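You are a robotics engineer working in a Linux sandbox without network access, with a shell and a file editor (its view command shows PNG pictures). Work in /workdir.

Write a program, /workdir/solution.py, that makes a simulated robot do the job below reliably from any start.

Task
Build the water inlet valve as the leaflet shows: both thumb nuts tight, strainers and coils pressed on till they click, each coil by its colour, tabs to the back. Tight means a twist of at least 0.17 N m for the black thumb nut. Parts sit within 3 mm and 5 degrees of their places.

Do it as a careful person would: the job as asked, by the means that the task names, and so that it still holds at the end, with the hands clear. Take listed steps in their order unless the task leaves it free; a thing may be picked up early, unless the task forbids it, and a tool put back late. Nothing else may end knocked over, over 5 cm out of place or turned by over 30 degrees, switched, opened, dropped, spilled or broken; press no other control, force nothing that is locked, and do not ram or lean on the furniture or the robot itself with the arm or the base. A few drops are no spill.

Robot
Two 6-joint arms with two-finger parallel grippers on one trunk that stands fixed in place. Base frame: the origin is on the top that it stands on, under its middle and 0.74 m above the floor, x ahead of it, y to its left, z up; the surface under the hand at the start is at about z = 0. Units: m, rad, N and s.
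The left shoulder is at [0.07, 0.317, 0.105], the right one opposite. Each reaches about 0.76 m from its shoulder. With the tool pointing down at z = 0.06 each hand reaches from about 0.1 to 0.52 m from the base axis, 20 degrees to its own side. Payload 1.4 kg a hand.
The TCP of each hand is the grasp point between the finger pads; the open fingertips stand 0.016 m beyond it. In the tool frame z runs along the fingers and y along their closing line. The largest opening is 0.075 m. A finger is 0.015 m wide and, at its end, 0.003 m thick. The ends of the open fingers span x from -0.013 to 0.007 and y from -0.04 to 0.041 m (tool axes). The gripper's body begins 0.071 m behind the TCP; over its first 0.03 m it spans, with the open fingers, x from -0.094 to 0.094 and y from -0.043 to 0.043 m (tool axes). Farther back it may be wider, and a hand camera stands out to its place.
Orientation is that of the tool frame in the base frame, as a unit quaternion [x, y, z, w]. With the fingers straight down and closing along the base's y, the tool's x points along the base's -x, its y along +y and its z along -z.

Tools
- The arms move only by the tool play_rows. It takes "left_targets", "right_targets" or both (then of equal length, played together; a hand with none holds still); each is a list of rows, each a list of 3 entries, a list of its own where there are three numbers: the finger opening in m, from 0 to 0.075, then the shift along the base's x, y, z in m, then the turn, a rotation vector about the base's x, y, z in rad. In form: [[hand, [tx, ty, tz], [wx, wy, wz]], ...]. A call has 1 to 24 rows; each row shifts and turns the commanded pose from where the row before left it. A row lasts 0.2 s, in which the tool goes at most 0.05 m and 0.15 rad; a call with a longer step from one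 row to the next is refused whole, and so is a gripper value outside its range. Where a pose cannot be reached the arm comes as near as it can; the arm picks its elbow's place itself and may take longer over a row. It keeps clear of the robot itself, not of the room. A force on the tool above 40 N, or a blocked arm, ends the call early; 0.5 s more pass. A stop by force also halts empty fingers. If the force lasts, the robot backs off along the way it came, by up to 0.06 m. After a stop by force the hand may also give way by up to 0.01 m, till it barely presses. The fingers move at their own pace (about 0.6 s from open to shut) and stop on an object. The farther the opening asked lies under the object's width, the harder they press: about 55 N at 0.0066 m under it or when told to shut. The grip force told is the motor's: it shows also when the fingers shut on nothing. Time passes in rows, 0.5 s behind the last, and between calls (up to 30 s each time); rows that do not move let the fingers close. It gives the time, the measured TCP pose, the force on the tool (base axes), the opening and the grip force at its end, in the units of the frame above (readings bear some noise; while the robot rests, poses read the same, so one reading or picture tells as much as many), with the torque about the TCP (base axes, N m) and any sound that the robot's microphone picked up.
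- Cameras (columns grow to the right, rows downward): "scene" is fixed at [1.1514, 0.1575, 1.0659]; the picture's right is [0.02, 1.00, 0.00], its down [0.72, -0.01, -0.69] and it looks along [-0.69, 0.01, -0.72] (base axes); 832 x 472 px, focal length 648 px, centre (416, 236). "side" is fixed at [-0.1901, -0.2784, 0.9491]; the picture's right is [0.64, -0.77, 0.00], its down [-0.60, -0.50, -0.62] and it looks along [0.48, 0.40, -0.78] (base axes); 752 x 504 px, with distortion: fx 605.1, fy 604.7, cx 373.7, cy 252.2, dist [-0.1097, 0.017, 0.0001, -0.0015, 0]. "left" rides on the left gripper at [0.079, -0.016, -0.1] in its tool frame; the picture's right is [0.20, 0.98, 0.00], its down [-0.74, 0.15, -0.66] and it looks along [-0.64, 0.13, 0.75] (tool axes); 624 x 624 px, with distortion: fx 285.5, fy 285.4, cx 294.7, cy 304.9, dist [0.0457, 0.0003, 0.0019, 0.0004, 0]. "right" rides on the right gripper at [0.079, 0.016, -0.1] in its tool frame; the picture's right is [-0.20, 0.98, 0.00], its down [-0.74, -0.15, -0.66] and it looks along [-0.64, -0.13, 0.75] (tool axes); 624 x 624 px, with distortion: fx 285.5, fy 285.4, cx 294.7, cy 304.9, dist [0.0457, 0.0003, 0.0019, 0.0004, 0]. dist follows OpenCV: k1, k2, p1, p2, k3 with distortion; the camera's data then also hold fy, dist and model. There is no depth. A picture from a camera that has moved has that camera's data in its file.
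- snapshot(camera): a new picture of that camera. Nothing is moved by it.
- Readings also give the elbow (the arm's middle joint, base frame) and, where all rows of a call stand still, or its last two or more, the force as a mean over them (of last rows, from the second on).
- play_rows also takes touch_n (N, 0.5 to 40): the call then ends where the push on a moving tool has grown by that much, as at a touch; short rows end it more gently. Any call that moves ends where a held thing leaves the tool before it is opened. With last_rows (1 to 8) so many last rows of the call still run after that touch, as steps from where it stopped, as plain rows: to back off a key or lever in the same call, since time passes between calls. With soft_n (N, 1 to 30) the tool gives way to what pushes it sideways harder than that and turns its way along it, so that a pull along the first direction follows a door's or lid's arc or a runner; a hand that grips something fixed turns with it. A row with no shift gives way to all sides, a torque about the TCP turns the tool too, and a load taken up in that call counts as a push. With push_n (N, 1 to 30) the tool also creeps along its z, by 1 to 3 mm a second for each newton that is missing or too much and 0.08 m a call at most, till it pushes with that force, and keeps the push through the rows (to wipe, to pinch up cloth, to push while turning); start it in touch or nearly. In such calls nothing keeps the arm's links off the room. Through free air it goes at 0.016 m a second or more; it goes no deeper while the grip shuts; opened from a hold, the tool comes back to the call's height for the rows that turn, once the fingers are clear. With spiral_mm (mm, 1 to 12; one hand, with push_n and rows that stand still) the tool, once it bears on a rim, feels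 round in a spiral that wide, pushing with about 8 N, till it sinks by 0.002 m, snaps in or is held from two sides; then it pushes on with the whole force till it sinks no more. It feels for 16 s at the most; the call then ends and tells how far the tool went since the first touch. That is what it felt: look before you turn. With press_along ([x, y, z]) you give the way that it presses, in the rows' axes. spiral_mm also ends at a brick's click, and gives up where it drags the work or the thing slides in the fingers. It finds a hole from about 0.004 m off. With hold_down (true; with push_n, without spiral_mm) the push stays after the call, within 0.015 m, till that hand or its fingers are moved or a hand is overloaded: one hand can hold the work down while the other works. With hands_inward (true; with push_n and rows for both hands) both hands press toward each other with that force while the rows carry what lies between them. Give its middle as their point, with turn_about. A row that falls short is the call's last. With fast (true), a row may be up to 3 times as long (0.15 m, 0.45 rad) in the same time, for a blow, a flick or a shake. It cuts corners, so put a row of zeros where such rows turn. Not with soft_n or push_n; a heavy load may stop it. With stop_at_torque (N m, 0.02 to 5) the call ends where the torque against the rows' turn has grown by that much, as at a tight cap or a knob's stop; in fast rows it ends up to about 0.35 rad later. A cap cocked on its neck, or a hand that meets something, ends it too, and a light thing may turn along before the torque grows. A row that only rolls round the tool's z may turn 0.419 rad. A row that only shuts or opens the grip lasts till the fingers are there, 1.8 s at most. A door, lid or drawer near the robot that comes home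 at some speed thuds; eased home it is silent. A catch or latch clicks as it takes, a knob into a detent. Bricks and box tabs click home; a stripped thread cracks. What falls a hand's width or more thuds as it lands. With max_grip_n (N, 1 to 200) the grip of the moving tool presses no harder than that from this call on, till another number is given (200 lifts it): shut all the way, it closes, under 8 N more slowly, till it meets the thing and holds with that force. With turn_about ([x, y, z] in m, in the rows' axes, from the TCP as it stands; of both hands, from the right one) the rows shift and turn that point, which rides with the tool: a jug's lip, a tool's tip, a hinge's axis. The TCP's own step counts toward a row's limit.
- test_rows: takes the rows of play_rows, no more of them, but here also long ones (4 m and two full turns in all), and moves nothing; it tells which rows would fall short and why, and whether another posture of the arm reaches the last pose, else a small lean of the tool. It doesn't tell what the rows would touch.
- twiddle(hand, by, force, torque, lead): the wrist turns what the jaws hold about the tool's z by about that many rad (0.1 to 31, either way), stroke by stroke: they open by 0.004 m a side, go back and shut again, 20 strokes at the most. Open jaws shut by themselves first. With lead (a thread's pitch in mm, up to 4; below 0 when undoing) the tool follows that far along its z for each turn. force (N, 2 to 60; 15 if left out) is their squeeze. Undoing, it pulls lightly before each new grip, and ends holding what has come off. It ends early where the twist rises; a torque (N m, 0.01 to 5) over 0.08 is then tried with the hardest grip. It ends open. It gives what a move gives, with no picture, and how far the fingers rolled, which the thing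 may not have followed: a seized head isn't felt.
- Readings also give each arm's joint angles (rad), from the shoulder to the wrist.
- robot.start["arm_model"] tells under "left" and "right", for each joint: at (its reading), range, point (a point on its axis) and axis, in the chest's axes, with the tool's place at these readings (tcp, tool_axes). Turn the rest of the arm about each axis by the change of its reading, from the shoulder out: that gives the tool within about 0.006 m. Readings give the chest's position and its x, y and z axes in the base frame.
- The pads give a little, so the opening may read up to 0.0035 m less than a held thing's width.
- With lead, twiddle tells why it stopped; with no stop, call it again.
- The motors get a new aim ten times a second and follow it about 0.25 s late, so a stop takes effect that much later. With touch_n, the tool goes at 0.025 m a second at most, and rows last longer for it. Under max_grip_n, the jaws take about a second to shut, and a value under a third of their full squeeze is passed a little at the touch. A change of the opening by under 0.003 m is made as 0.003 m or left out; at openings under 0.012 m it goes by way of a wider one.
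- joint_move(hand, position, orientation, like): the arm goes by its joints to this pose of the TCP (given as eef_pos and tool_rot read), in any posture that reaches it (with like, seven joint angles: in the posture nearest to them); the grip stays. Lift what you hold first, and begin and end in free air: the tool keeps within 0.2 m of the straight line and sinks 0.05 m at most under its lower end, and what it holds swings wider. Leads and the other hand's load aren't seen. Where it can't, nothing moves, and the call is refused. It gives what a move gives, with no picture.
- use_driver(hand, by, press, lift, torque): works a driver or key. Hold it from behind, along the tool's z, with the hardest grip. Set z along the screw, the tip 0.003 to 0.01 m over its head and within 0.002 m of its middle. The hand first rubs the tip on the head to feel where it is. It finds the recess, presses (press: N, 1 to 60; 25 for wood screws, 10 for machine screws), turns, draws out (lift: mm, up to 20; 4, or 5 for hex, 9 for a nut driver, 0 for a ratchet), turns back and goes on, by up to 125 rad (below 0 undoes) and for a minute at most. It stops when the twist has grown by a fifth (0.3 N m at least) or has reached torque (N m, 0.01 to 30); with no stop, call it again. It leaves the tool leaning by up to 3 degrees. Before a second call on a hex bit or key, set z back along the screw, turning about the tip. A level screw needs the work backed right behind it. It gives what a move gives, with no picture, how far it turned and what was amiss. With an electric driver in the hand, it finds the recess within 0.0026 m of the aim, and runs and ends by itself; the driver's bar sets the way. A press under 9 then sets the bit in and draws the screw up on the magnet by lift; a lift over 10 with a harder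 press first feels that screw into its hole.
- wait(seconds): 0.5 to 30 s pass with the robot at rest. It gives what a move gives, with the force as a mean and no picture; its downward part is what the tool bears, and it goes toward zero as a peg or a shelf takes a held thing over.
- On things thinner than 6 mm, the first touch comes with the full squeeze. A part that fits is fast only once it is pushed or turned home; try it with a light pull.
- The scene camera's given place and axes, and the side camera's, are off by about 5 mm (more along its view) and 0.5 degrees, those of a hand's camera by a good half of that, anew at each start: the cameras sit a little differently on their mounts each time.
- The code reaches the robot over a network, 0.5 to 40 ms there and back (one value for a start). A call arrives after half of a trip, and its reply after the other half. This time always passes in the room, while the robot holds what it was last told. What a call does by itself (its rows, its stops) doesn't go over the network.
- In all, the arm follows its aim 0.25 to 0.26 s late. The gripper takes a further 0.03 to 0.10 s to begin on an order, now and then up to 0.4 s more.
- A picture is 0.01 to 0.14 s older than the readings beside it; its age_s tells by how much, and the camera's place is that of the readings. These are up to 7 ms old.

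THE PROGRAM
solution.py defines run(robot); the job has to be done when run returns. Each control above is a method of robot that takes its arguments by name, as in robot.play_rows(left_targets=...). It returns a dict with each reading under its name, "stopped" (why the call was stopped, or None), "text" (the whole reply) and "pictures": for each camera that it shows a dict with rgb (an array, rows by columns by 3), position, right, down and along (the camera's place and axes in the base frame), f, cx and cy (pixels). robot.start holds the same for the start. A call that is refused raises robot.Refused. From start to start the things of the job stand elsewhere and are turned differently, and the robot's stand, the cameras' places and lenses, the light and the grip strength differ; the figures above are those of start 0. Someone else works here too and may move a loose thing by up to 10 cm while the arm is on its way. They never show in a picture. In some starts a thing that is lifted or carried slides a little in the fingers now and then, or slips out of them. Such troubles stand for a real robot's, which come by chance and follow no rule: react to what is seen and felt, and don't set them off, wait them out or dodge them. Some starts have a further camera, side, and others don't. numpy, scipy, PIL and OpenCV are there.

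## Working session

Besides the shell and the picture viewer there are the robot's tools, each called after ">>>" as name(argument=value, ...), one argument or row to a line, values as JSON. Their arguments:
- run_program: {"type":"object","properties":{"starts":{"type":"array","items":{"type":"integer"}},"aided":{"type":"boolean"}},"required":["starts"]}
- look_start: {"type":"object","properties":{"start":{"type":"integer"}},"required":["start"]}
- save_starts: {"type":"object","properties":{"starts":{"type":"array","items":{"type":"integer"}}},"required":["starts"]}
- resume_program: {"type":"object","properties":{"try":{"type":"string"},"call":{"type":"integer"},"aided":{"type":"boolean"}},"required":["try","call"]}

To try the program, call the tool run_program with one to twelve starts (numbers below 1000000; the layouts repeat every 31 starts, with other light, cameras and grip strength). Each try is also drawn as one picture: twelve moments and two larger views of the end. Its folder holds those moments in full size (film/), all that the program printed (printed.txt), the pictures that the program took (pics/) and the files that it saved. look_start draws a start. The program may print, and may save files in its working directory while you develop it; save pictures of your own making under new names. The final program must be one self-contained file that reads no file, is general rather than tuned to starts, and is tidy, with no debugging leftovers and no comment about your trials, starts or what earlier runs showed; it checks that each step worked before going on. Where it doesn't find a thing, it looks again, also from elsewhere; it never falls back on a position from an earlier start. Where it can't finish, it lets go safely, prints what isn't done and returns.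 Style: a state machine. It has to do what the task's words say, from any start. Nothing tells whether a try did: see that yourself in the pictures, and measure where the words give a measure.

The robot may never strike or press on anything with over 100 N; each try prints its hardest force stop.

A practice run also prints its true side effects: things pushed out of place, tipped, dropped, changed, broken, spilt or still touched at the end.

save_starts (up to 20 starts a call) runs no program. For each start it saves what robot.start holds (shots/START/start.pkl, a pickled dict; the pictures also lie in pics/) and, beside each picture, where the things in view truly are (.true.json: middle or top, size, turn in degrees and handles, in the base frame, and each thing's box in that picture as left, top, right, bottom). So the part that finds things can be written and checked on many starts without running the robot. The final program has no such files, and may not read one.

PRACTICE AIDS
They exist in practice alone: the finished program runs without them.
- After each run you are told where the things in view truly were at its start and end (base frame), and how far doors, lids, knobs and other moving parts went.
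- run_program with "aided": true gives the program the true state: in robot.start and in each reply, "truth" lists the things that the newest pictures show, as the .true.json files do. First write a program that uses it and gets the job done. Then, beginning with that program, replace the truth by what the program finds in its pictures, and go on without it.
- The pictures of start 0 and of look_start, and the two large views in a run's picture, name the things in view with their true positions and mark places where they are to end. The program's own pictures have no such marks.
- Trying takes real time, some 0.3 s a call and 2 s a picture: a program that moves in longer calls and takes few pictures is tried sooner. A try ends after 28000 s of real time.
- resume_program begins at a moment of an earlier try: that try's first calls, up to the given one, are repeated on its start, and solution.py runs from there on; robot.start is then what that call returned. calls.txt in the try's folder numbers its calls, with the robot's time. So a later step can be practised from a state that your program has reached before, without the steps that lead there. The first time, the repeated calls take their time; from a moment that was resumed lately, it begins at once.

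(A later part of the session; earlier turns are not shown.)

```bash
cd /workdir && ls && wc -l src/*.py && cat src/a_geometry.py src/b_arm.py
```

```text
body.pkl
cal.pkl
cal6.pkl
calls.py
cheat.py
crop.py
det.pkl
dev.py
exp
hy.pkl
lib.py
mkresume.py
mont.py
parts.pkl
pics
plot.py
poses.pkl
rp.py
runs
shots
show.py
solution.py
src
start0
sv.py
t1.py
t10.py
t11.py
t12.py
t13.py
t14.py
t15.py
t16.py
t17.py
t18.py
t19.py
t2.py
t20.py
t21.py
t22.py
t23.py
t24.py
t25.py
t26.py
t27.py
t28.py
t29.py
t3.py
t30.py
t31.py
t32.py
t33.py
t34.py
t35.py
t4.py
t5.py
t6.py
t7.py
t8.py
t9.py
truth.py
v
x1.py
x2.py
x3.py
   93 src/a_geometry.py
  265 src/b_arm.py
  253 src/c_vision.py
  195 src/d_models.py
   56 src/e_search.py
  268 src/f_bench.py
  428 src/g_hands.py
  141 src/h_job.py
 1699 total
"""Builds the water inlet valve: diaphragms, guide tubes, clamp plate, nuts, strainers, coils.

Things are found in the hand cameras' pictures by fitting outline models.  The arm nearer to the
valve builds; the other one hands over what lies beyond its reach by setting it down between them.
Lengths are metres, except in the shape models, which are written in millimetres.
"""
from dataclasses import dataclass, field

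import cv2
import numpy as np
from scipy.optimize import least_squares
from scipy.spatial.transform import Rotation

MM = 1e-3
DEG = np.pi / 180
UP = np.array([0.0, 0.0, 1.0])


class Setback(Exception):
    """A step did not work; the job goes back to looking at how things stand."""


# ---------------------------------------------------------------------------------- geometry

def rot(vector):
    return cv2.Rodrigues(np.array(vector, float))[0]


def rotvec(matrix):
    return Rotation.from_matrix(matrix).as_rotvec()


def pose(rotation=None, position=(0, 0, 0)):
    T = np.eye(4)
    T[:3, 3] = position
    if rotation is not None:
        T[:3, :3] = rotation
    return T


def standing(position, yaw=0.0):
    """The pose of an upright thing."""
    return pose(rot(UP * yaw), position)


def inv(T):
    return pose(T[:3, :3].T, -T[:3, :3].T @ T[:3, 3])


def apply(T, points):
    return np.asarray(points) @ T[:3, :3].T + T[:3, 3]


def stepped(T, x):
    """T after a turn x[:3] and a shift x[3:], both in its own axes."""
    return T @ pose(rot(x[:3]), x[3:])


def shifted(T, shift):
    return pose(T[:3, :3], T[:3, 3] + shift)


def difference(goal, T):
    """The shift and the turn from T to goal, in the axes that both are given in."""
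    return np.r_[goal[:3, 3] - T[:3, 3], rotvec(goal[:3, :3] @ T[:3, :3].T)]


def yaw_of(T):
    return np.arctan2(T[1, 0] - T[0, 1], T[0, 0] + T[1, 1])


def heading_of(tool):
    return np.arctan2(-tool[0, 1], tool[1, 1])


def tilt_of(T):
    return np.arccos(np.clip(T[2, 2], -1, 1))


def wrap(angle):
    return (angle + np.pi) % (2 * np.pi) - np.pi


def apart(a, b):
    """The distance between two points as seen from above."""
    return float(np.hypot(a[0] - b[0], a[1] - b[1]))


def pointing_down(heading, lean=0.0):
    """Tool axes with the camera looking toward heading and the fingertips leaning that way."""
    return rot(UP * heading) @ rot([0, -lean, 0]) @ np.diag([-1.0, 1.0, -1.0])


# -------------------------------------------------------------------------------------- arms

class Chain:
    """Kinematics of one arm, from the robot's own description of it."""

    JOINTS = [0, 1, 3, 4, 5, 6]
    MASSES = (1.5, 1.0, 0.5, 1.0)  # upper arm, forearm, wrist, gripper

    def __init__(self, start, side):
        model = start["arm_model"][side]
        chest = UP * start["chest position"][2]
        self.rest = np.array(model["at"])[self.JOINTS]
        self.low, self.high = np.array(model["range"])[self.JOINTS].T
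        self.points = np.array(model["point"])[self.JOINTS] + chest
        self.axes = np.array(model["axis"])[self.JOINTS]
        self.axes /= np.linalg.norm(self.axes, axis=1)[:, None]
        tool_axes = Rotation.from_matrix(np.transpose(model["tool_axes"])).as_matrix()
        self.tool = pose(tool_axes, model["tcp"] + chest)

    def frames(self, q):
        """The tool's pose, the joints' axes and a point on each of them."""
        R, t, axes, points = np.eye(3), np.zeros(3), [], []
        for axis, point, angle in zip(self.axes, self.points, q - self.rest):
            axes.append(R @ axis)
            points.append(R @ point + t)
            R = R @ rot(axis * angle)
            t = points[-1] - R @ point
        return pose(R, t) @ self.tool, np.array(axes), np.array(points)

    def pose(self, q):
        return self.frames(q)[0]

    def jacobian(self, q):
        T, axes, points = self.frames(q)
        return T, np.vstack([np.cross(axes, T[:3, 3] - points).T, axes.T])

    def gravity(self, q):
        """The torque of the arm's own weight about each joint."""
        T, axes, p = self.frames(q)
        centres = np.array([p[1] + p[2], p[2] + p[3], 2 * p[4], p[5] + T[:3, 3]]) / 2
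        carried = np.array([1, 2, 3, 5]) >= np.arange(6)[:, None]
        levers = ((centres - p[:, None]) * (carried * self.MASSES)[..., None]).sum(1)
        return (axes * np.cross(levers, -9.81 * UP)).sum(1)

    def solve(self, goal, q):
        """The joint angles near q that reach goal, whatever their limits; None if there are none."""
        weight = np.array([1, 1, 1, 0.2, 0.2, 0.2])
        for _ in range(30):
            T, J = self.jacobian(q)
            error, J = weight * difference(goal, T), weight[:, None] * J
            if np.linalg.norm(error) < 2e-5:
                return q
            change = np.linalg.solve(J.T @ J + 1e-5 * np.eye(6), J.T @ error)
            q = q + change * min(1.0, 0.5 / np.abs(change).max())
        return None

    def margin(self, q):
        return min((q - self.low).min(), (self.high - q).min())


class Arm:
    """One arm: its calibration, its readings and the joint angles that it was last told."""

    STIFFNESS = np.array([80.0, 80.0, 80.0, 10.0, 10.0, 10.0])   # N m per rad
    FRICTION = np.array([0.4, 0.95, 0.95, 0.7, 0.75, 0.6]) * DEG  # how far a joint trails its aim
    PLAY = np.array([0.2, 0.0, 0.0, 0.0, 0.08, 0.08]) * DEG       # gear play, to either side
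    FLEX = np.array([0.0, 0.07, 0.07, 0.22, 0.1, 0.0]) * DEG      # unread bending per N m

    def __init__(self, robot, side):
        self.robot, self.side = robot, side
        self.chain = Chain(robot.start, side)
        self.base = self.chain.points[0] * [1, 1, 0]
        self.offset = np.zeros(6)
        self.stand = np.eye(4)
        self.mount = self.fingers_mount = np.eye(4)
        self.kick = 1.25 * np.tile(self.FRICTION, (2, 1))
        self.link, self.clicks = None, 0
        self.read(robot.start)
        self.aim = self.q
        self.opening = min(self.gap, 0.075)

    # Readings and calibration.

    def read(self, reply):
        """Takes the readings from a reply; the tool's pose refines the coarser joint angles."""
        value = lambda name: np.array(reply[f"{self.side}_{name}"], float)
        self.gap, self.force, self.torque = float(value("finger_gap")), value("wrist_force"), value("ft_torque")
        self.clicks += any(line.startswith("heard") and ("snap" in line or "click" in line)
                           for line in reply.get("text", "").splitlines())
        self.read_pose = pose(Rotation.from_quat(value("tool_rot")).as_matrix(), value("eef_pos"))
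        q = value("joint angles")[Chain.JOINTS]
        T, J = self.chain.jacobian(q)
        weight = np.array([10, 10, 10, 1, 1, 1])
        self.q = q + np.linalg.lstsq(np.vstack([weight[:, None] * J, np.eye(6)]),
                                     np.r_[weight * difference(self.read_pose, T), np.zeros(6)],
                                     rcond=None)[0]
        link = self.q if self.link is None else self.link
        self.link = np.clip(link, self.q - self.PLAY, self.q + self.PLAY)

    def bend(self, q):
        return self.offset + self.FLEX * self.chain.gravity(q)

    def pose(self, q=None):
        """Where the tool truly is, now or at the readings q."""
        q = self.link if q is None else q
        return self.stand @ self.chain.pose(q + self.bend(q))

    def azimuth(self, point):
        return np.arctan2(point[1] - self.base[1], point[0] - self.base[0])

    def outward(self, point):
        return rot(UP * self.azimuth(point))[:, 0]

    def joints_for(self, goal, near=None):
        """The readings at which the tool truly has this pose, or None."""
        if near is None:
            azimuth = self.azimuth(goal[:3, 3])
            first, last = np.sign(self.chain.axes[[0, 5], 2])
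            near = np.array([first * azimuth, 0.44, 1.27, 1.3, 1.57, last * wrap(heading_of(goal) - azimuth)])
        q = self.chain.solve(inv(self.stand) @ goal, near)
        return None if q is None else q - self.bend(q)

    def reaching(self, goal, near=None):
        """Like joints_for, but the tool leans outward as far as the wrist's limit demands."""
        axis = np.cross(self.outward(goal[:3, 3]), UP)
        for _ in range(8):
            near = self.joints_for(goal, near)
            excess = 0.15 if near is None else near[3] - self.chain.high[3] + 0.07
            if excess < 0.01:
                return near
            goal = pose(rot(axis * 0.7 * excess) @ goal[:3, :3], goal[:3, 3])
        raise Setback("a pose is out of the arm's reach")

    # Paths: lists of joint angles, one for each row.

    def leg(self, a, b, floor=None, pace=1.0):
        """From a to b with a soft start and stop: straight, or round the base and above floor."""
        start, end = self.pose(a), self.pose(b)
        middle = self.pose((a + b) / 2)
        halves = np.array([difference(middle, start), difference(end, middle)])
        length, turn = (np.linalg.norm(halves[:, k:k + 3], axis=1).sum() for k in (0, 3))
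        if length < 0.5 * MM and turn < 0.2 * DEG:
            return [b]
        count = int(np.ceil(max(length / 0.04, turn / 0.125) / pace)) + 2
        speed = np.minimum(np.minimum(np.arange(count), np.arange(count)[::-1]) * 0.35 + 0.3, 1)
        path = []
        for share in np.cumsum(speed)[:-1] / speed.sum():
            q = a + (b - a) * share
            T = self.pose(q)
            if floor is None:
                T[:3, 3] = start[:3, 3] + (end[:3, 3] - start[:3, 3]) * share
            else:
                T[2, 3] = max(T[2, 3], floor)
            path.append(self.reaching(T, q))
        return path + [b]

    def route(self, a, b, height):
        """From a up to height, across, and down to b."""
        over_a, over_b = (self.reaching(shifted(T, UP * max(0.0, height - T[2, 3])), q)
                          for q, T in ((a, self.pose(a)), (b, self.pose(b))))
        return self.leg(a, over_a) + self.leg(over_a, over_b, height) + self.leg(over_b, b)

    def rows(self, path, opening):
        """The rows that lead along a path; steps too long for one row are split."""
        rows, last = [], self.chain.pose(self.aim)
        for q in path:
            T = self.chain.pose(q)
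            step, last = difference(T, last), T
            count = int(max(np.linalg.norm(step[:3]) / 0.049, np.linalg.norm(step[3:]) / 0.148)) + 1
            rows += [[opening, (step[:3] / count).tolist(), (step[3:] / count).tolist()]] * count
        return rows

    def allows(self, path, opening):
        """Whether the robot would follow the path without meeting its limits or itself."""
        sparse = path[::-(len(path) // 24 + 1)][::-1]
        poses = [self.chain.pose(q) for q in [self.aim] + sparse]
        steps = [difference(b, a) for a, b in zip(poses, poses[1:])]
        rows = [[opening, step[:3].tolist(), step[3:].tolist()] for step in steps]
        return "fall short" not in self.robot.test_rows(**{self.side + "_targets": rows})["text"]

    # Motion.

    def play(self, path, **options):
        """Plays a path and tells whether all of it was played."""
        rows = self.rows(path, self.opening)
        for first in range(0, len(rows), 24):
            reply = self.robot.play_rows(**{self.side + "_targets": rows[first:first + 24]}, **options)
            self.read(reply)
            if reply["stopped"] or "out of reach" in reply["text"]:
                self.aim = self.q
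                return False
        self.aim = path[-1]
        return True

    def anchor(self):
        """Makes the arm's aim known again by telling it to go where it is; needs free air."""
        q, T = self.q, self.chain.pose(self.q)
        try:
            self.read(self.robot.joint_move(hand=self.side, position=T[:3, 3].tolist(),
                                            orientation=Rotation.from_matrix(T[:3, :3]).as_quat().tolist(),
                                            like=np.insert(q, 2, 0.0).tolist()))
            self.aim = q
        except self.robot.Refused:
            pass

    def follow(self, path, still=0):
        """Plays a path with each joint's aim ahead of it by its friction, and ends at rest."""
        led, lead, last = [], np.zeros(6), self.q
        for q in path:
            lead = np.clip(lead + 8 * (q - last), -self.FRICTION, self.FRICTION)
            led.append(np.clip(q + 0.85 * lead, self.chain.low + 0.005, self.chain.high - 0.005))
            last = q
        return self.play(led + [led[-1]] + [path[-1]] * (1 + still))

    def line(self, goal, pace=0.5, still=0):
        return self.follow(self.leg(self.q, self.reaching(goal, self.q), pace=pace), still)

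    def rise(self, height, pace=0.5):
        return self.line(shifted(self.pose(), UP * height), pace, still=2)

    def nudge(self, change):
        """Moves joints by fractions of a degree, with a short kick over their friction."""
        way, joints = (change > 0).astype(int), np.arange(6)
        start = self.q
        kicked = start + np.sign(change) * self.kick[way, joints] + 1.1 * change
        if not self.play([kicked, kicked, start + change]):
            return False
        missing = np.abs(change) - np.sign(change) * (self.q - start)
        learnt = self.kick[way, joints] + np.where(change, np.clip(0.6 * missing, -0.2 * DEG, 0.2 * DEG), 0)
        self.kick[way, joints] = np.clip(learnt, 0.4 * self.FRICTION, 2.5 * self.FRICTION)
        return True

    def settle(self, goal, across=0.8 * MM, upward=0.8 * MM, turn=1.0 * DEG, yaw=None, tries=14):
        """Brings the tool to goal within the tolerances; the wrist takes up the last errors."""
        yaw = yaw or turn
        for _ in range(tries):
            error = difference(goal, self.pose())
            J = self.chain.jacobian(self.link + self.offset)[1]
            size = error / [across, across, upward, turn, turn, yaw]
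            if max(np.hypot(*size[:2]), abs(size[2]), np.hypot(*size[3:5]), abs(size[5])) < 1:
                return True
            full = np.linalg.solve(J, error)
            moving = np.abs(full) > 0.4 * turn
            moving[1] |= abs(size[2]) > 0.8 or moving[2]
            moving[3:5] = True
            moving[5] |= abs(size[5]) > 0.8 or moving[0]
            weight = 1 / np.array([across, across, upward, 2 * turn, 2 * turn, yaw])
            change = np.zeros(6)
            change[moving] = np.linalg.lstsq(weight[:, None] * J[:, moving], weight * error, rcond=None)[0]
            change[np.linalg.norm(weight[:, None] * J * change, axis=0) < 0.45] = 0
            change += np.where(change, np.sign(change) * self.PLAY + self.link - self.q, 0)
            if not change.any() or not self.nudge(change):
                break
        return False

    def bearing(self, q, force):
        """The aim at which the tool, held at the readings q, presses down with force beyond its friction."""
        lever = self.chain.jacobian(q + self.offset)[1][2]
        return q - lever * force / self.STIFFNESS - 0.85 * self.FRICTION * np.sign(lever) * [0, 1, 1, 0, 0, 0]

    def grip(self, opening, **options):
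        self.opening = float(np.clip(opening, 0.0, 0.075))
        return self.play([self.aim], **options)
```

```bash
cd /workdir && cat src/c_vision.py src/d_models.py src/e_search.py
```

```text
# ------------------------------------------------------------------------ pictures and outlines

class View:
    """A picture, its lens, where the camera stood and which pixels the gripper hides."""

    def __init__(self, picture):
        self.rgb = np.asarray(picture["rgb"])
        self.image = cv2.GaussianBlur(self.rgb.astype(np.float32), (0, 0), 0.7)
        self.focal = np.array([picture["f"], picture.get("fy", picture["f"])])
        self.centre = np.array([picture["cx"], picture["cy"]]) - 0.5
        self.dist = np.array(picture.get("dist", np.zeros(5)), float)
        axes = np.transpose([picture["right"], picture["down"], picture["along"]])
        self.camera = pose(Rotation.from_matrix(axes).as_matrix(), picture["position"])
        self.hidden = np.zeros(self.rgb.shape[:2], np.uint8)

    def project(self, points):
        p = apply(inv(self.camera), points)
        x, y = (np.clip(p[..., k] / np.maximum(p[..., 2], 1e-3), -1.8, 1.8) for k in (0, 1))
        k1, k2, p1, p2, k3 = self.dist
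        r = x * x + y * y
        gain = 1 + r * (k1 + r * (k2 + r * k3))
        return np.stack([x * gain + 2 * p1 * x * y + p2 * (r + 2 * x * x),
                         y * gain + p1 * (r + 2 * y * y) + 2 * p2 * x * y], -1) * self.focal + self.centre

    def ray(self, pixel):
        """The direction in which a pixel looks."""
        lens = np.array([[self.focal[0], 0, self.centre[0]], [0, self.focal[1], self.centre[1]], [0, 0, 1]])
        flat = np.r_[cv2.undistortPoints(np.array(pixel, float).reshape(1, 1, 2), lens, self.dist).ravel(), 1]
        return self.camera[:3, :3] @ flat / np.linalg.norm(flat)

    def at_height(self, pixel, height):
        """The point at that height which a pixel shows."""
        ray = self.ray(pixel)
        return self.camera[:3, 3] + ray * (height - self.camera[2, 3]) / min(ray[2], -1e-3)

    def sees(self, pixels):
        rows, columns = self.hidden.shape
        x, y = np.rint(pixels[..., 0]).astype(int), np.rint(pixels[..., 1]).astype(int)
        inside = (x >= 3) & (x < columns - 3) & (y >= 3) & (y < rows - 3)
        return inside & (self.hidden[np.clip(y, 0, rows - 1), np.clip(x, 0, columns - 1)] == 0)

    def sample(self, pixels):
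        pixels = pixels.astype(np.float32)
        return cv2.remap(self.image, pixels[..., 0], pixels[..., 1], cv2.INTER_CUBIC,
                         borderMode=cv2.BORDER_REPLICATE)

    def hide(self, hulls, T):
        """Marks the pixels behind convex bodies, given by their corners in the frame T."""
        for corners in hulls:
            outline = cv2.convexHull(np.rint(self.project(apply(T, corners))).astype(np.int32))
            cv2.fillConvexPoly(self.hidden, outline, 1)
            cv2.polylines(self.hidden, [outline], True, 1, 5)


class Shape:
    """A thing's sharp edges, and the upright cylinders and boxes that it consists of."""

    def __init__(self):
        self.points, self.tangents = np.zeros((0, 3)), np.zeros((0, 3))
        self.cylinders, self.boxes, self.walls = [], [], []

    def edge(self, points, tangents):
        self.points = np.vstack([self.points, points * MM])
        self.tangents = np.vstack([self.tangents, tangents])

    def circle(self, x, y, z, radius):
        count = int(10 + 1.8 * radius)
        angle = (np.arange(count) + 0.5) * 2 * np.pi / count
        cos, sin = np.cos(angle), np.sin(angle)
        self.edge(np.c_[x + radius * cos, y + radius * sin, z + 0 * cos], np.c_[-sin, cos, 0 * cos])

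    def line(self, a, b, count):
        step = np.subtract(b, a).astype(float)
        self.edge(a + np.outer(np.arange(1, count + 1) / (count + 1), step),
                  np.tile(step / np.linalg.norm(step), (count, 1)))

    def rectangle(self, x0, x1, y0, y1, z, spacing=7):
        corners = [(x0, y0, z), (x1, y0, z), (x1, y1, z), (x0, y1, z), (x0, y0, z)]
        for a, b in zip(corners, corners[1:]):
            self.line(a, b, int(apart(a, b) / spacing) + 1)

    def cylinder(self, x, y, z0, z1, radius, bore=0.0, wall=0):
        """A solid; wall is the number of points on each of its two upright outlines."""
        self.cylinders.append(np.array([x, y, z0, z1, radius, bore]) * MM)
        if wall:
            self.walls.append((self.cylinders[-1], wall))

    def box(self, x0, x1, y0, y1, z0, z1):
        self.boxes.append(np.array([[x0, y0, z0], [x1, y1, z1]]) * MM)

    def absorb(self, other, position):
        """Adds the solids of another shape that stands, unturned, at position."""
        x, y, z = position
        self.cylinders += [cylinder + [x, y, z, z, 0, 0] for cylinder in other.cylinders]
        self.boxes += [box + position for box in other.boxes]

    def amid(self, other, position):
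        """The same edges, but hidden also by the solids of another shape that stands at position."""
        shape = Shape()
        shape.points, shape.tangents, shape.walls = self.points, self.tangents, self.walls
        shape.absorb(self, np.zeros(3))
        shape.absorb(other, position)
        return shape

    def hulls(self):
        """The corners of each solid."""
        angle = np.arange(16) * np.pi / 8
        hulls = [np.vstack([np.c_[x + r * np.cos(angle), y + r * np.sin(angle), z + 0 * angle] for z in (z0, z1)])
                 for x, y, z0, z1, r, _ in self.cylinders]
        return hulls + [np.array(np.meshgrid(*box.T)).reshape(3, -1).T for box in self.boxes]

    def distance(self, points):
        """From each point to the nearest solid; negative inside."""
        excesses = [np.maximum(low - points, points - high) for low, high in self.boxes]
        for x, y, z0, z1, radius, bore in self.cylinders:
            r = np.hypot(points[:, 0] - x, points[:, 1] - y)
            excesses.append(np.c_[np.maximum(r - radius, bore - r if bore else -1),
                                  np.maximum(z0 - points[:, 2], points[:, 2] - z1)])
        return np.min([np.linalg.norm(np.maximum(e, 0), axis=1) + np.minimum(e.max(1), 0) for e in excesses], 0)

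    def hides(self, points, eye, skin=0.2 * MM):
        """Which points a solid hides from the eye."""
        way = eye - points
        way[np.abs(way) < 1e-9] = 1e-9
        level = (way[:, :2] ** 2).sum(1)
        hidden = np.zeros(len(points), bool)
        for x, y, z0, z1, radius, bore in self.cylinders:
            ends = (np.array([[z0 + skin], [z1 - skin]]) - points[:, 2]) / way[:, 2]
            enter, leave = np.maximum(ends.min(0), 0), np.minimum(ends.max(0), 1)
            off = points[:, :2] - [x, y]
            nearest = np.clip(-(off * way[:, :2]).sum(1) / level, enter, leave)
            r = np.linalg.norm(off + np.array([nearest, enter, leave])[..., None] * way[:, :2], axis=2)
            hidden |= (leave > enter) & (r[0] < radius - skin) & (r[1:].max(0) > bore + skin)
        for low, high in self.boxes:
            ends = np.array([low + skin - points, high - skin - points]) / way
            hidden |= np.maximum(ends.min(0).max(1), 0) < np.minimum(ends.max(0).min(1), 1)
        return hidden

    def outline(self, view, T):
        """The edge points that the view shows: in the shape's frame, as pixels, and their normals."""
        eye = apply(inv(T), view.camera[:3, 3])
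        points, tangents = [self.points], [self.tangents]
        for (x, y, z0, z1, radius, _), count in self.walls:
            toward = np.arctan2(eye[1] - y, eye[0] - x)
            spread = np.arccos(min(1.0, radius / apart(eye, (x, y))))
            z = np.linspace(z0, z1, count + 2)[1:-1]
            for angle in (toward - spread, toward + spread):
                points.append(np.c_[x + radius * np.cos(angle) + 0 * z, y + radius * np.sin(angle) + 0 * z, z])
                tangents.append(np.tile(UP, (count, 1)))
        points, tangents = np.vstack(points), np.vstack(tangents)
        pixels = view.project(apply(T, points))
        along = view.project(apply(T, points + 1e-4 * tangents)) - pixels
        along /= np.linalg.norm(along, axis=1)[:, None] + 1e-12
        shown = view.sees(pixels) & ~self.hides(points, eye)
        return points[shown], pixels[shown], np.c_[-along[:, 1], along[:, 0]][shown]


def edge_profiles(view, pixels, normals, reach):
    """Offsets along the normals, in half pixels, with the step of colour at each of them."""
    offsets = np.arange(-reach - 1, reach + 1.01, 0.5)
    grid = pixels[:, None] + offsets[:, None] * normals[:, None]
    along = np.c_[normals[:, 1], -normals[:, 0]][:, None]
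    colours = (view.sample(grid) + view.sample(grid + along) + view.sample(grid - along)) / 3
    return offsets[1:-1], colours[:, 2:] - colours[:, :-2]


def nearest_edges(view, pixels, normals, width):
    """How far along its normal each pixel's edge lies, and how distinct that edge is (0 to 1)."""
    offsets, steps = edge_profiles(view, pixels, normals, int(2.5 * width + 1))
    slope = np.linalg.norm(steps, axis=2) / np.sqrt(3)
    inner = slope[:, 1:-1]
    peaks = (inner >= slope[:, :-2]) & (inner > slope[:, 2:])
    merit = np.where(peaks, inner / (inner + 6) * np.exp(-0.5 * (offsets[1:-1] / width) ** 2), 0)
    index, best = np.arange(len(slope)), merit.argmax(1)
    a, b, c = (slope[index, best + k] for k in range(3))
    offset = offsets[best + 1] + 0.5 * np.clip(0.5 * (a - c) / np.minimum(a - 2 * b + c, -1e-6), -0.5, 0.5)
    return offset, np.where(merit[index, best] > 0, b * b / (b * b + 25), 0)


@dataclass
class Fit:
    pose: np.ndarray
    quality: float  # the share of the outline that lies on edges
    count: int      # outline points in view


def fit(view, shape, guess, spread, pivot=(0, 0, 0), widths=(3, 2, 1.5, 1, 1), start=None):
    """Moves a shape onto the picture's edges.

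    spread holds the doubts about guess: three turns about pivot and three shifts, in its own axes.
    """
    place = lambda x: stepped(guess @ pose(None, pivot), x) @ pose(None, np.negative(pivot))
    x = np.zeros(6) if start is None else start
    prior = np.asarray(spread, float) ** -2
    for width in widths:
        points, pixels, normals = shape.outline(view, place(x))
        if len(points) < 12:
            return Fit(guess, 0.0, len(points))
        offset, weight = nearest_edges(view, pixels, normals, width)
        J = np.stack([((view.project(apply(place(x + 1e-5 * e), points)) - pixels) * normals).sum(1) / 1e-5
                      for e in np.eye(6)], 1)
        change = np.zeros(6)
        for _ in range(4):
            w = 3 * weight / (1 + ((offset - J @ change) / (0.4 * width)) ** 2)
            change = np.linalg.solve(J.T @ (J * w[:, None]) + np.diag(prior), J.T @ (w * offset) - prior * x)
        x = x + change
    return Fit(place(x), float((weight * (np.abs(offset - J @ change) < 0.8)).mean()), len(points))


def edge_maps(image, blur):
    """Eight pictures that tell how clear an edge across each of eight directions is."""
    gx, gy = cv2.Sobel(image, -1, 1, 0) / 8, cv2.Sobel(image, -1, 0, 1) / 8
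    mean = np.full((1, 3), 1 / 3, np.float32)
    xx, xy, yy = (cv2.transform(product, mean) for product in (gx * gx, gx * gy, gy * gy))
    scale = (np.sqrt(xx + yy) + 4) ** 2
    maps = []
    for angle in np.arange(8, dtype=np.float32) * np.float32(np.pi / 8):
        cos, sin = np.cos(angle), np.sin(angle)
        share = np.maximum(cos * cos * xx + 2 * cos * sin * xy + sin * sin * yy, 0) / scale
        maps.append(cv2.GaussianBlur(share * np.sqrt(share), (0, 0), blur))
    return maps


def direction_bins(normals):
    return np.rint(np.arctan2(normals[:, 1], normals[:, 0]) * 8 / np.pi).astype(int) % 8


def best_shift(view, pixels, normals, reach):
    """The shift of an outline, up to reach pixels, that lays it best on edges, and its score."""
    if not hasattr(view, "maps"):
        view.maps = [np.pad(edges * (view.hidden == 0), 80) for edges in edge_maps(view.image, 1.5)]
    total = np.zeros((2 * reach + 1, 2 * reach + 1), np.float32)
    for (x, y), k in zip(np.rint(pixels).astype(int) + 80 - reach, direction_bins(normals)):
        total += view.maps[k][y:y + 2 * reach + 1, x:x + 2 * reach + 1]
    y, x = np.unravel_index(total.argmax(), total.shape)
    return np.array([x, y]) - reach, total.max() / (len(pixels) + 10)


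def snap(view, shape, guesses, reach):
    """The guess, shifted level, whose outline lies best on edges; None if none is in view."""
    best, best_score = None, 0.0
    for guess in guesses:
        points, pixels, normals = shape.outline(view, guess)
        if len(points) < 12:
            continue
        shift, score = best_shift(view, pixels, normals, reach)
        if score > best_score:
            middle = apply(guess, points.mean(0))
            moved = view.at_height(view.project(middle) + shift, middle[2]) - middle
            best, best_score = shifted(guess, moved), score
    return best


# ------------------------------------------------------------------------------------- shapes
# The valve's frame: x along the row of bowls from HOT to COLD, y toward the back, z up from the top.

BOWLS, POSTS, PORTS = (-46, 0, 46), (-88, 88), (-23, 23)
ROW, PORT_ROW = 15, -28.2


def valve_shape():
    shape = Shape()
    shape.box(-110, 110, -54, 54, 0, 10.8)
    shape.rectangle(-109.3, 109.3, -53.7, 53.7, 10.8)
    shape.rectangle(-66.2, 66.2, -53, -42.9, 11.1)
    shape.box(-71.8, 71.8, -8, 37.8, 10.8, 32)
    shape.rectangle(-71.8, 71.8, -8, 37.8, 32)
    for x in BOWLS:
        shape.cylinder(x, ROW, 32, 43, 21.6, 14.84)
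        for z, radius in ((43, 21.6), (43, 14.84), (33, 3.7)):
            shape.circle(x, ROW, z, radius)
        shape.box(x - 6, x + 6, 37, 55, 17, 29)
    for x in PORTS:
        shape.cylinder(x, PORT_ROW, 10.8, 35.2, 13.27, 8.94)
        shape.circle(x, PORT_ROW, 35.2, 13.27)
        shape.circle(x, PORT_ROW, 35.2, 8.94)
    for x in POSTS:
        shape.cylinder(x, ROW, 10.8, 51, 6)
        shape.cylinder(x, ROW, 51, 65, 2.3)
        for y in (-42, 42):
            shape.circle(np.sign(x) * 97.8, y, 11.5, 2.7)
    return shape


def tray_shape():
    """Its floor is left out of the solids, since things stand on it."""
    shape = Shape()
    shape.rectangle(-130, 130, -135, 135, 15, spacing=12)
    for side in (-1, 1):
        shape.box(126 * side - 6, 126 * side + 6, -137, 137, 0, 15)
        shape.box(-132, 132, 131 * side - 6, 131 * side + 6, 0, 15)
    return shape


def drum(shape, z0, z1, radius, bore=0.0, wall=3):
    """Adds a cylinder on the axis with all its outlines."""
    shape.cylinder(0, 0, z0, z1, radius, bore, wall)
    shape.circle(0, 0, z0, radius)
    shape.circle(0, 0, z1, radius)


def diaphragm_shape():
    shape = Shape()
    drum(shape, 0, 3.1, 14.5, wall=0)
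    shape.cylinder(0, 0, 3.1, 11.5, 6.1, wall=3)
    shape.circle(0, 0, 3.1, 6.1)
    shape.cylinder(0, 0, 11.5, 13.5, 5.5)
    shape.circle(0, 0, 13.5, 5.5)
    return shape


def tube_shape():
    shape = Shape()
    drum(shape, 0, 13.9, 14.5)
    drum(shape, 13.9, 44.4, 5.95, wall=8)
    shape.cylinder(0, 0, 44.4, 46.1, 4.5)
    shape.circle(0, 0, 46.1, 4.5)
    return shape


def plate_shape():
    shape = Shape()
    shape.box(-102, 102, -19, 19, 0, 4)
    shape.rectangle(-102, 102, -19, 19, 4)
    shape.rectangle(-102, 102, -19, 19, 0)
    for x in BOWLS + POSTS:
        shape.circle(x, 0, 4, 6.75 if x in BOWLS else 3.2)
    return shape


def nut_shape():
    shape = Shape()
    shape.cylinder(0, 0, 0, 4, 7)
    drum(shape, 4.1, 13, 12.1)
    shape.circle(0, 0, 13, 2.55)
    return shape


def strainer_shape():
    shape = Shape()
    shape.cylinder(0, 0, 0, 9.4, 8)
    drum(shape, 9.4, 17.5, 12.35)
    shape.circle(0, 0, 17.9, 9.07)
    return shape


def coil_shape():
    """The tabs point along y."""
    shape = Shape()
    drum(shape, 0, 28.7, 15.9, wall=6)
    shape.circle(0, 0, 29, 12)
    shape.circle(0, 0, 29, 6.25)
    shape.box(-8.5, 8.5, 12, 22.5, 8.3, 25.6)
    for z in (8.3, 25.6):
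        shape.line((-8.5, 22.5, z), (8.5, 22.5, z), 6)
    for side in (-1, 1):
        shape.line((8.5 * side, 22.5, 8.3), (8.5 * side, 22.5, 25.6), 4)
        for z in (8.3, 25.6):
            shape.line((8.5 * side, 14, z), (8.5 * side, 22.5, z), 3)
        shape.box(4.5 * side - 3.1, 4.5 * side + 3.1, 22.5, 31, 16.6, 17.1)
        shape.line((1.4 * side, 31, 17.1), (7.6 * side, 31, 17.1), 3)
        for x in (1.4, 7.6):
            shape.line((x * side, 22.5, 17.1), (x * side, 31, 17.1), 3)
    return shape


# The gripper, in the tool's frame.  Each cut across a finger: z, back x, front x, thickness.
FINGER_CUTS = np.array([(15.6, -4.8, 6.4, 2.5), (2.4, -16.5, 6.8, 4.5), (-12.8, -27.5, 7.2, 6.9),
                        (-27.4, -37.3, 7.5, 12.7), (-53.6, -55.0, 8.2, 23.0)])
TIP, OPEN = 15.6 * MM, 75 * MM


def finger_cut(cut, gap, side):
    z, back, front, thickness = cut
    return np.array([(x, side * (gap / MM / 2 + t), z) for x in (back, front) for t in (0, thickness)]) * MM


def gripper_hulls(gap):
    """Convex bodies that cover what a hand camera shows of its own gripper."""
    hulls = [np.vstack([finger_cut(a, gap, side), finger_cut(b, gap, side)])
             for side in (-1, 1) for a, b in zip(FINGER_CUTS, FINGER_CUTS[1:])]
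    return hulls + [np.array(np.meshgrid((-90, 8), (-75, 75), (-110, -59))).reshape(3, -1).T * MM]


def finger_points(gap):
    """Points on the fingers' skin, for keeping them clear of things."""
    points = []
    for z in np.r_[np.arange(15.6, -30, -4), -38, -46, -53.6]:
        back, front, thickness = (np.interp(-z, -FINGER_CUTS[:, 0], FINGER_CUTS[:, k]) for k in (1, 2, 3))
        points += [(x, side * (gap / MM / 2 + t), z) for side in (-1, 1) for t in (0, thickness)
                   for x in np.linspace(back, front, int((front - back) / 6) + 2)]
    return np.array(points) * MM


def finger_shape(gap):
    """The fingers' edges that the hand camera shows clearly."""
    shape = Shape()
    inner = [(5.37, 0, 15.63), (-4.82, 0, 15.58), (-16.55, 0, 2.43), (-37.31, 0, -27.4)]
    outer = [(5.37, 0, 15.63), (6.41, 2.42, 15.55), (7.21, 6.86, -12.76), (8.17, 22.96, -53.57)]
    for side in (-1, 1):
        for corners, counts in ((inner, (6, 12, 12)), (outer, (2, 14, 16))):
            corners = [(x, side * (gap / MM / 2 + t), z) for x, t, z in corners]
            for a, b, count in zip(corners, corners[1:], counts):
                shape.line(a, b, count)
    return shape


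@dataclass(eq=False)
class Kind:
    """What there is to know about handling one kind of part."""
    name: str
    shape: Shape
    width: float         # between the fingers
    tips: float          # height of the fingertips over the part's foot while it is held
    top: float           # the part's height
    mouths: tuple        # heights of its foot over the table where it has to be in line to go on
    seated: float        # and where it is home
    grips: tuple = None  # headings of the tool against the part; any, if it is round
    turns: tuple = None  # turns of the part against the valve that are right; any, if it is round
    fasten: str = "lay"  # "lay", "press" or "screw"
    slide: float = 0.0   # the last bit of the way, which it slides by itself or is screwed
    span: float = 0.0    # from its middle to its farthest hole

    def __post_init__(self):
        for length in ("width", "tips", "top", "mouths", "seated", "slide", "span"):
            setattr(self, length, np.multiply(getattr(self, length), MM))


ALL_ROUND = np.arange(24) * 15 * DEG
COIL_GRIPS = tuple((middle + aside) * DEG for middle in (-90, 90) for aside in (0, -15, 15, -28, 28))

DIAPHRAGM = Kind("diaphragm", diaphragm_shape(), 12.5, 6.0, 13.5, (43,), 33, slide=4.0)
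TUBE = Kind("guide tube", tube_shape(), 12, 24, 46, (43,), 37)
PLATE = Kind("clamp plate", plate_shape(), 38, 0.5, 4, (83, 65), 51, (0, np.pi), (0, np.pi), span=88)
NUT = Kind("thumb nut", nut_shape(), 24.5, 4.5, 13, (65,), 55, fasten="screw", slide=4.0)
STRAINER = Kind("strainer", strainer_shape(), 24.5, 12.3, 18, (35.2,), 25.8, fasten="press")
RED, WHITE, BLUE = COILS = [Kind(colour + " coil", coil_shape(), 32, 14.5, 29, (83,), 55, COIL_GRIPS, (0,), "press")
                            for colour in ("red", "white", "blue")]
KINDS = [DIAPHRAGM, TUBE, PLATE, NUT, STRAINER] + COILS
VALVE, TRAY = valve_shape(), tray_shape()
TRAY_FLOOR = 4 * MM

# The leaflet's steps in their order: which part goes where.
LEAFLET = ([(DIAPHRAGM, x, ROW) for x in BOWLS] + [(TUBE, x, ROW) for x in BOWLS] + [(PLATE, 0, ROW)]
           + [(NUT, x, ROW) for x in POSTS] + [(STRAINER, x, PORT_ROW) for x in PORTS]
           + [(coil, x, ROW) for coil, x in zip(COILS, BOWLS)])




# ------------------------------------------------------------------------------ finding things

TABLE = np.array([[-0.02, -0.76], [0.465, 0.76]])  # where things may stand; the leaflet is beyond it


class Overhead:
    """A view's edges, redrawn as from straight above with a pixel to the millimetre."""

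    LEVEL, HALF = 15 * MM, 300

    def __init__(self, view):
        self.view, self.eye = view, view.camera[:3, 3]
        grid = np.mgrid[-self.HALF:self.HALF, -self.HALF:self.HALF, 0:1][..., 0].transpose(1, 2, 0) * MM
        points = grid + [*self.eye[:2], self.LEVEL]
        pixels = view.project(points)
        seen = view.sees(pixels) & ((points - self.eye) @ view.camera[:3, 2] > 0.05)
        seen = cv2.erode(seen.astype(np.float32), np.ones((3, 3)))
        self.maps = [edges * seen for edges in edge_maps(view.sample(pixels), 0.9)] + [seen]

    def layer(self, height, corner, size, cell):
        """The edge maps, and last what is seen at all, on a level grid at that height."""
        gain = (self.eye[2] - self.LEVEL) / (self.eye[2] - height) / MM
        row, column = (corner - self.eye[:2]) * gain + self.HALF
        warp = np.array([[cell * gain, 0, column], [0, cell * gain, row]])
        spread = np.ones((2 * int(cell / MM / 1.5) + 1,) * 2)
        return np.array([cv2.warpAffine(cv2.dilate(image, spread), warp, (int(size[1]), int(size[0])),
                                        flags=cv2.INTER_LINEAR | cv2.WARP_INVERSE_MAP) for image in self.maps])


def seek(overheads, shape, yaws, cell, floor=0.0, least=0.0, count=12):
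    """Where the edges that a shape shows from above lie best on those seen: (score, pose), the best first."""
    shown = ~shape.hides(shape.points, UP)
    points, tangents = shape.points[shown], shape.tangents[shown]
    eyes = np.array([overhead.eye[:2] for overhead in overheads])
    corner = np.maximum(eyes.min(0) - 0.27, TABLE[0])
    rows, columns = size = ((np.minimum(eyes.max(0) + 0.27, TABLE[1]) - corner) / cell).astype(int)
    pad = int(np.linalg.norm(points[:, :2], axis=1).max() / cell) + 2
    heights = np.round(points[:, 2] / cell) * cell
    layers = {}
    for height in set(heights):
        total = sum(overhead.layer(height + floor, corner - pad * cell, size + 2 * pad, cell) for overhead in overheads)
        layers[height] = total[:8] / np.maximum(total[8], 1)
    votes = np.zeros((len(yaws), rows, columns), np.float32)
    for vote, yaw in zip(votes, yaws):
        turn = rot(UP * yaw).T
        steps = np.rint((points @ turn)[:, :2] / cell).astype(int) + pad
        for (i, j), k, height in zip(steps, direction_bins((tangents @ turn)[:, :2] * [1, -1]), heights):
            vote += layers[height][k, i:i + rows, j:j + columns]
    best, found = votes.max(0) / len(points), []
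    while len(found) < count and best.max() > least:
        i, j = np.unravel_index(best.argmax(), best.shape)
        found.append((best[i, j], standing([*(corner + cell * np.array([i, j])), floor], yaws[votes[:, i, j].argmax()])))
        cv2.circle(best, (int(j), int(i)), max(pad, int(0.02 / cell)), 0, -1)
    return found
```

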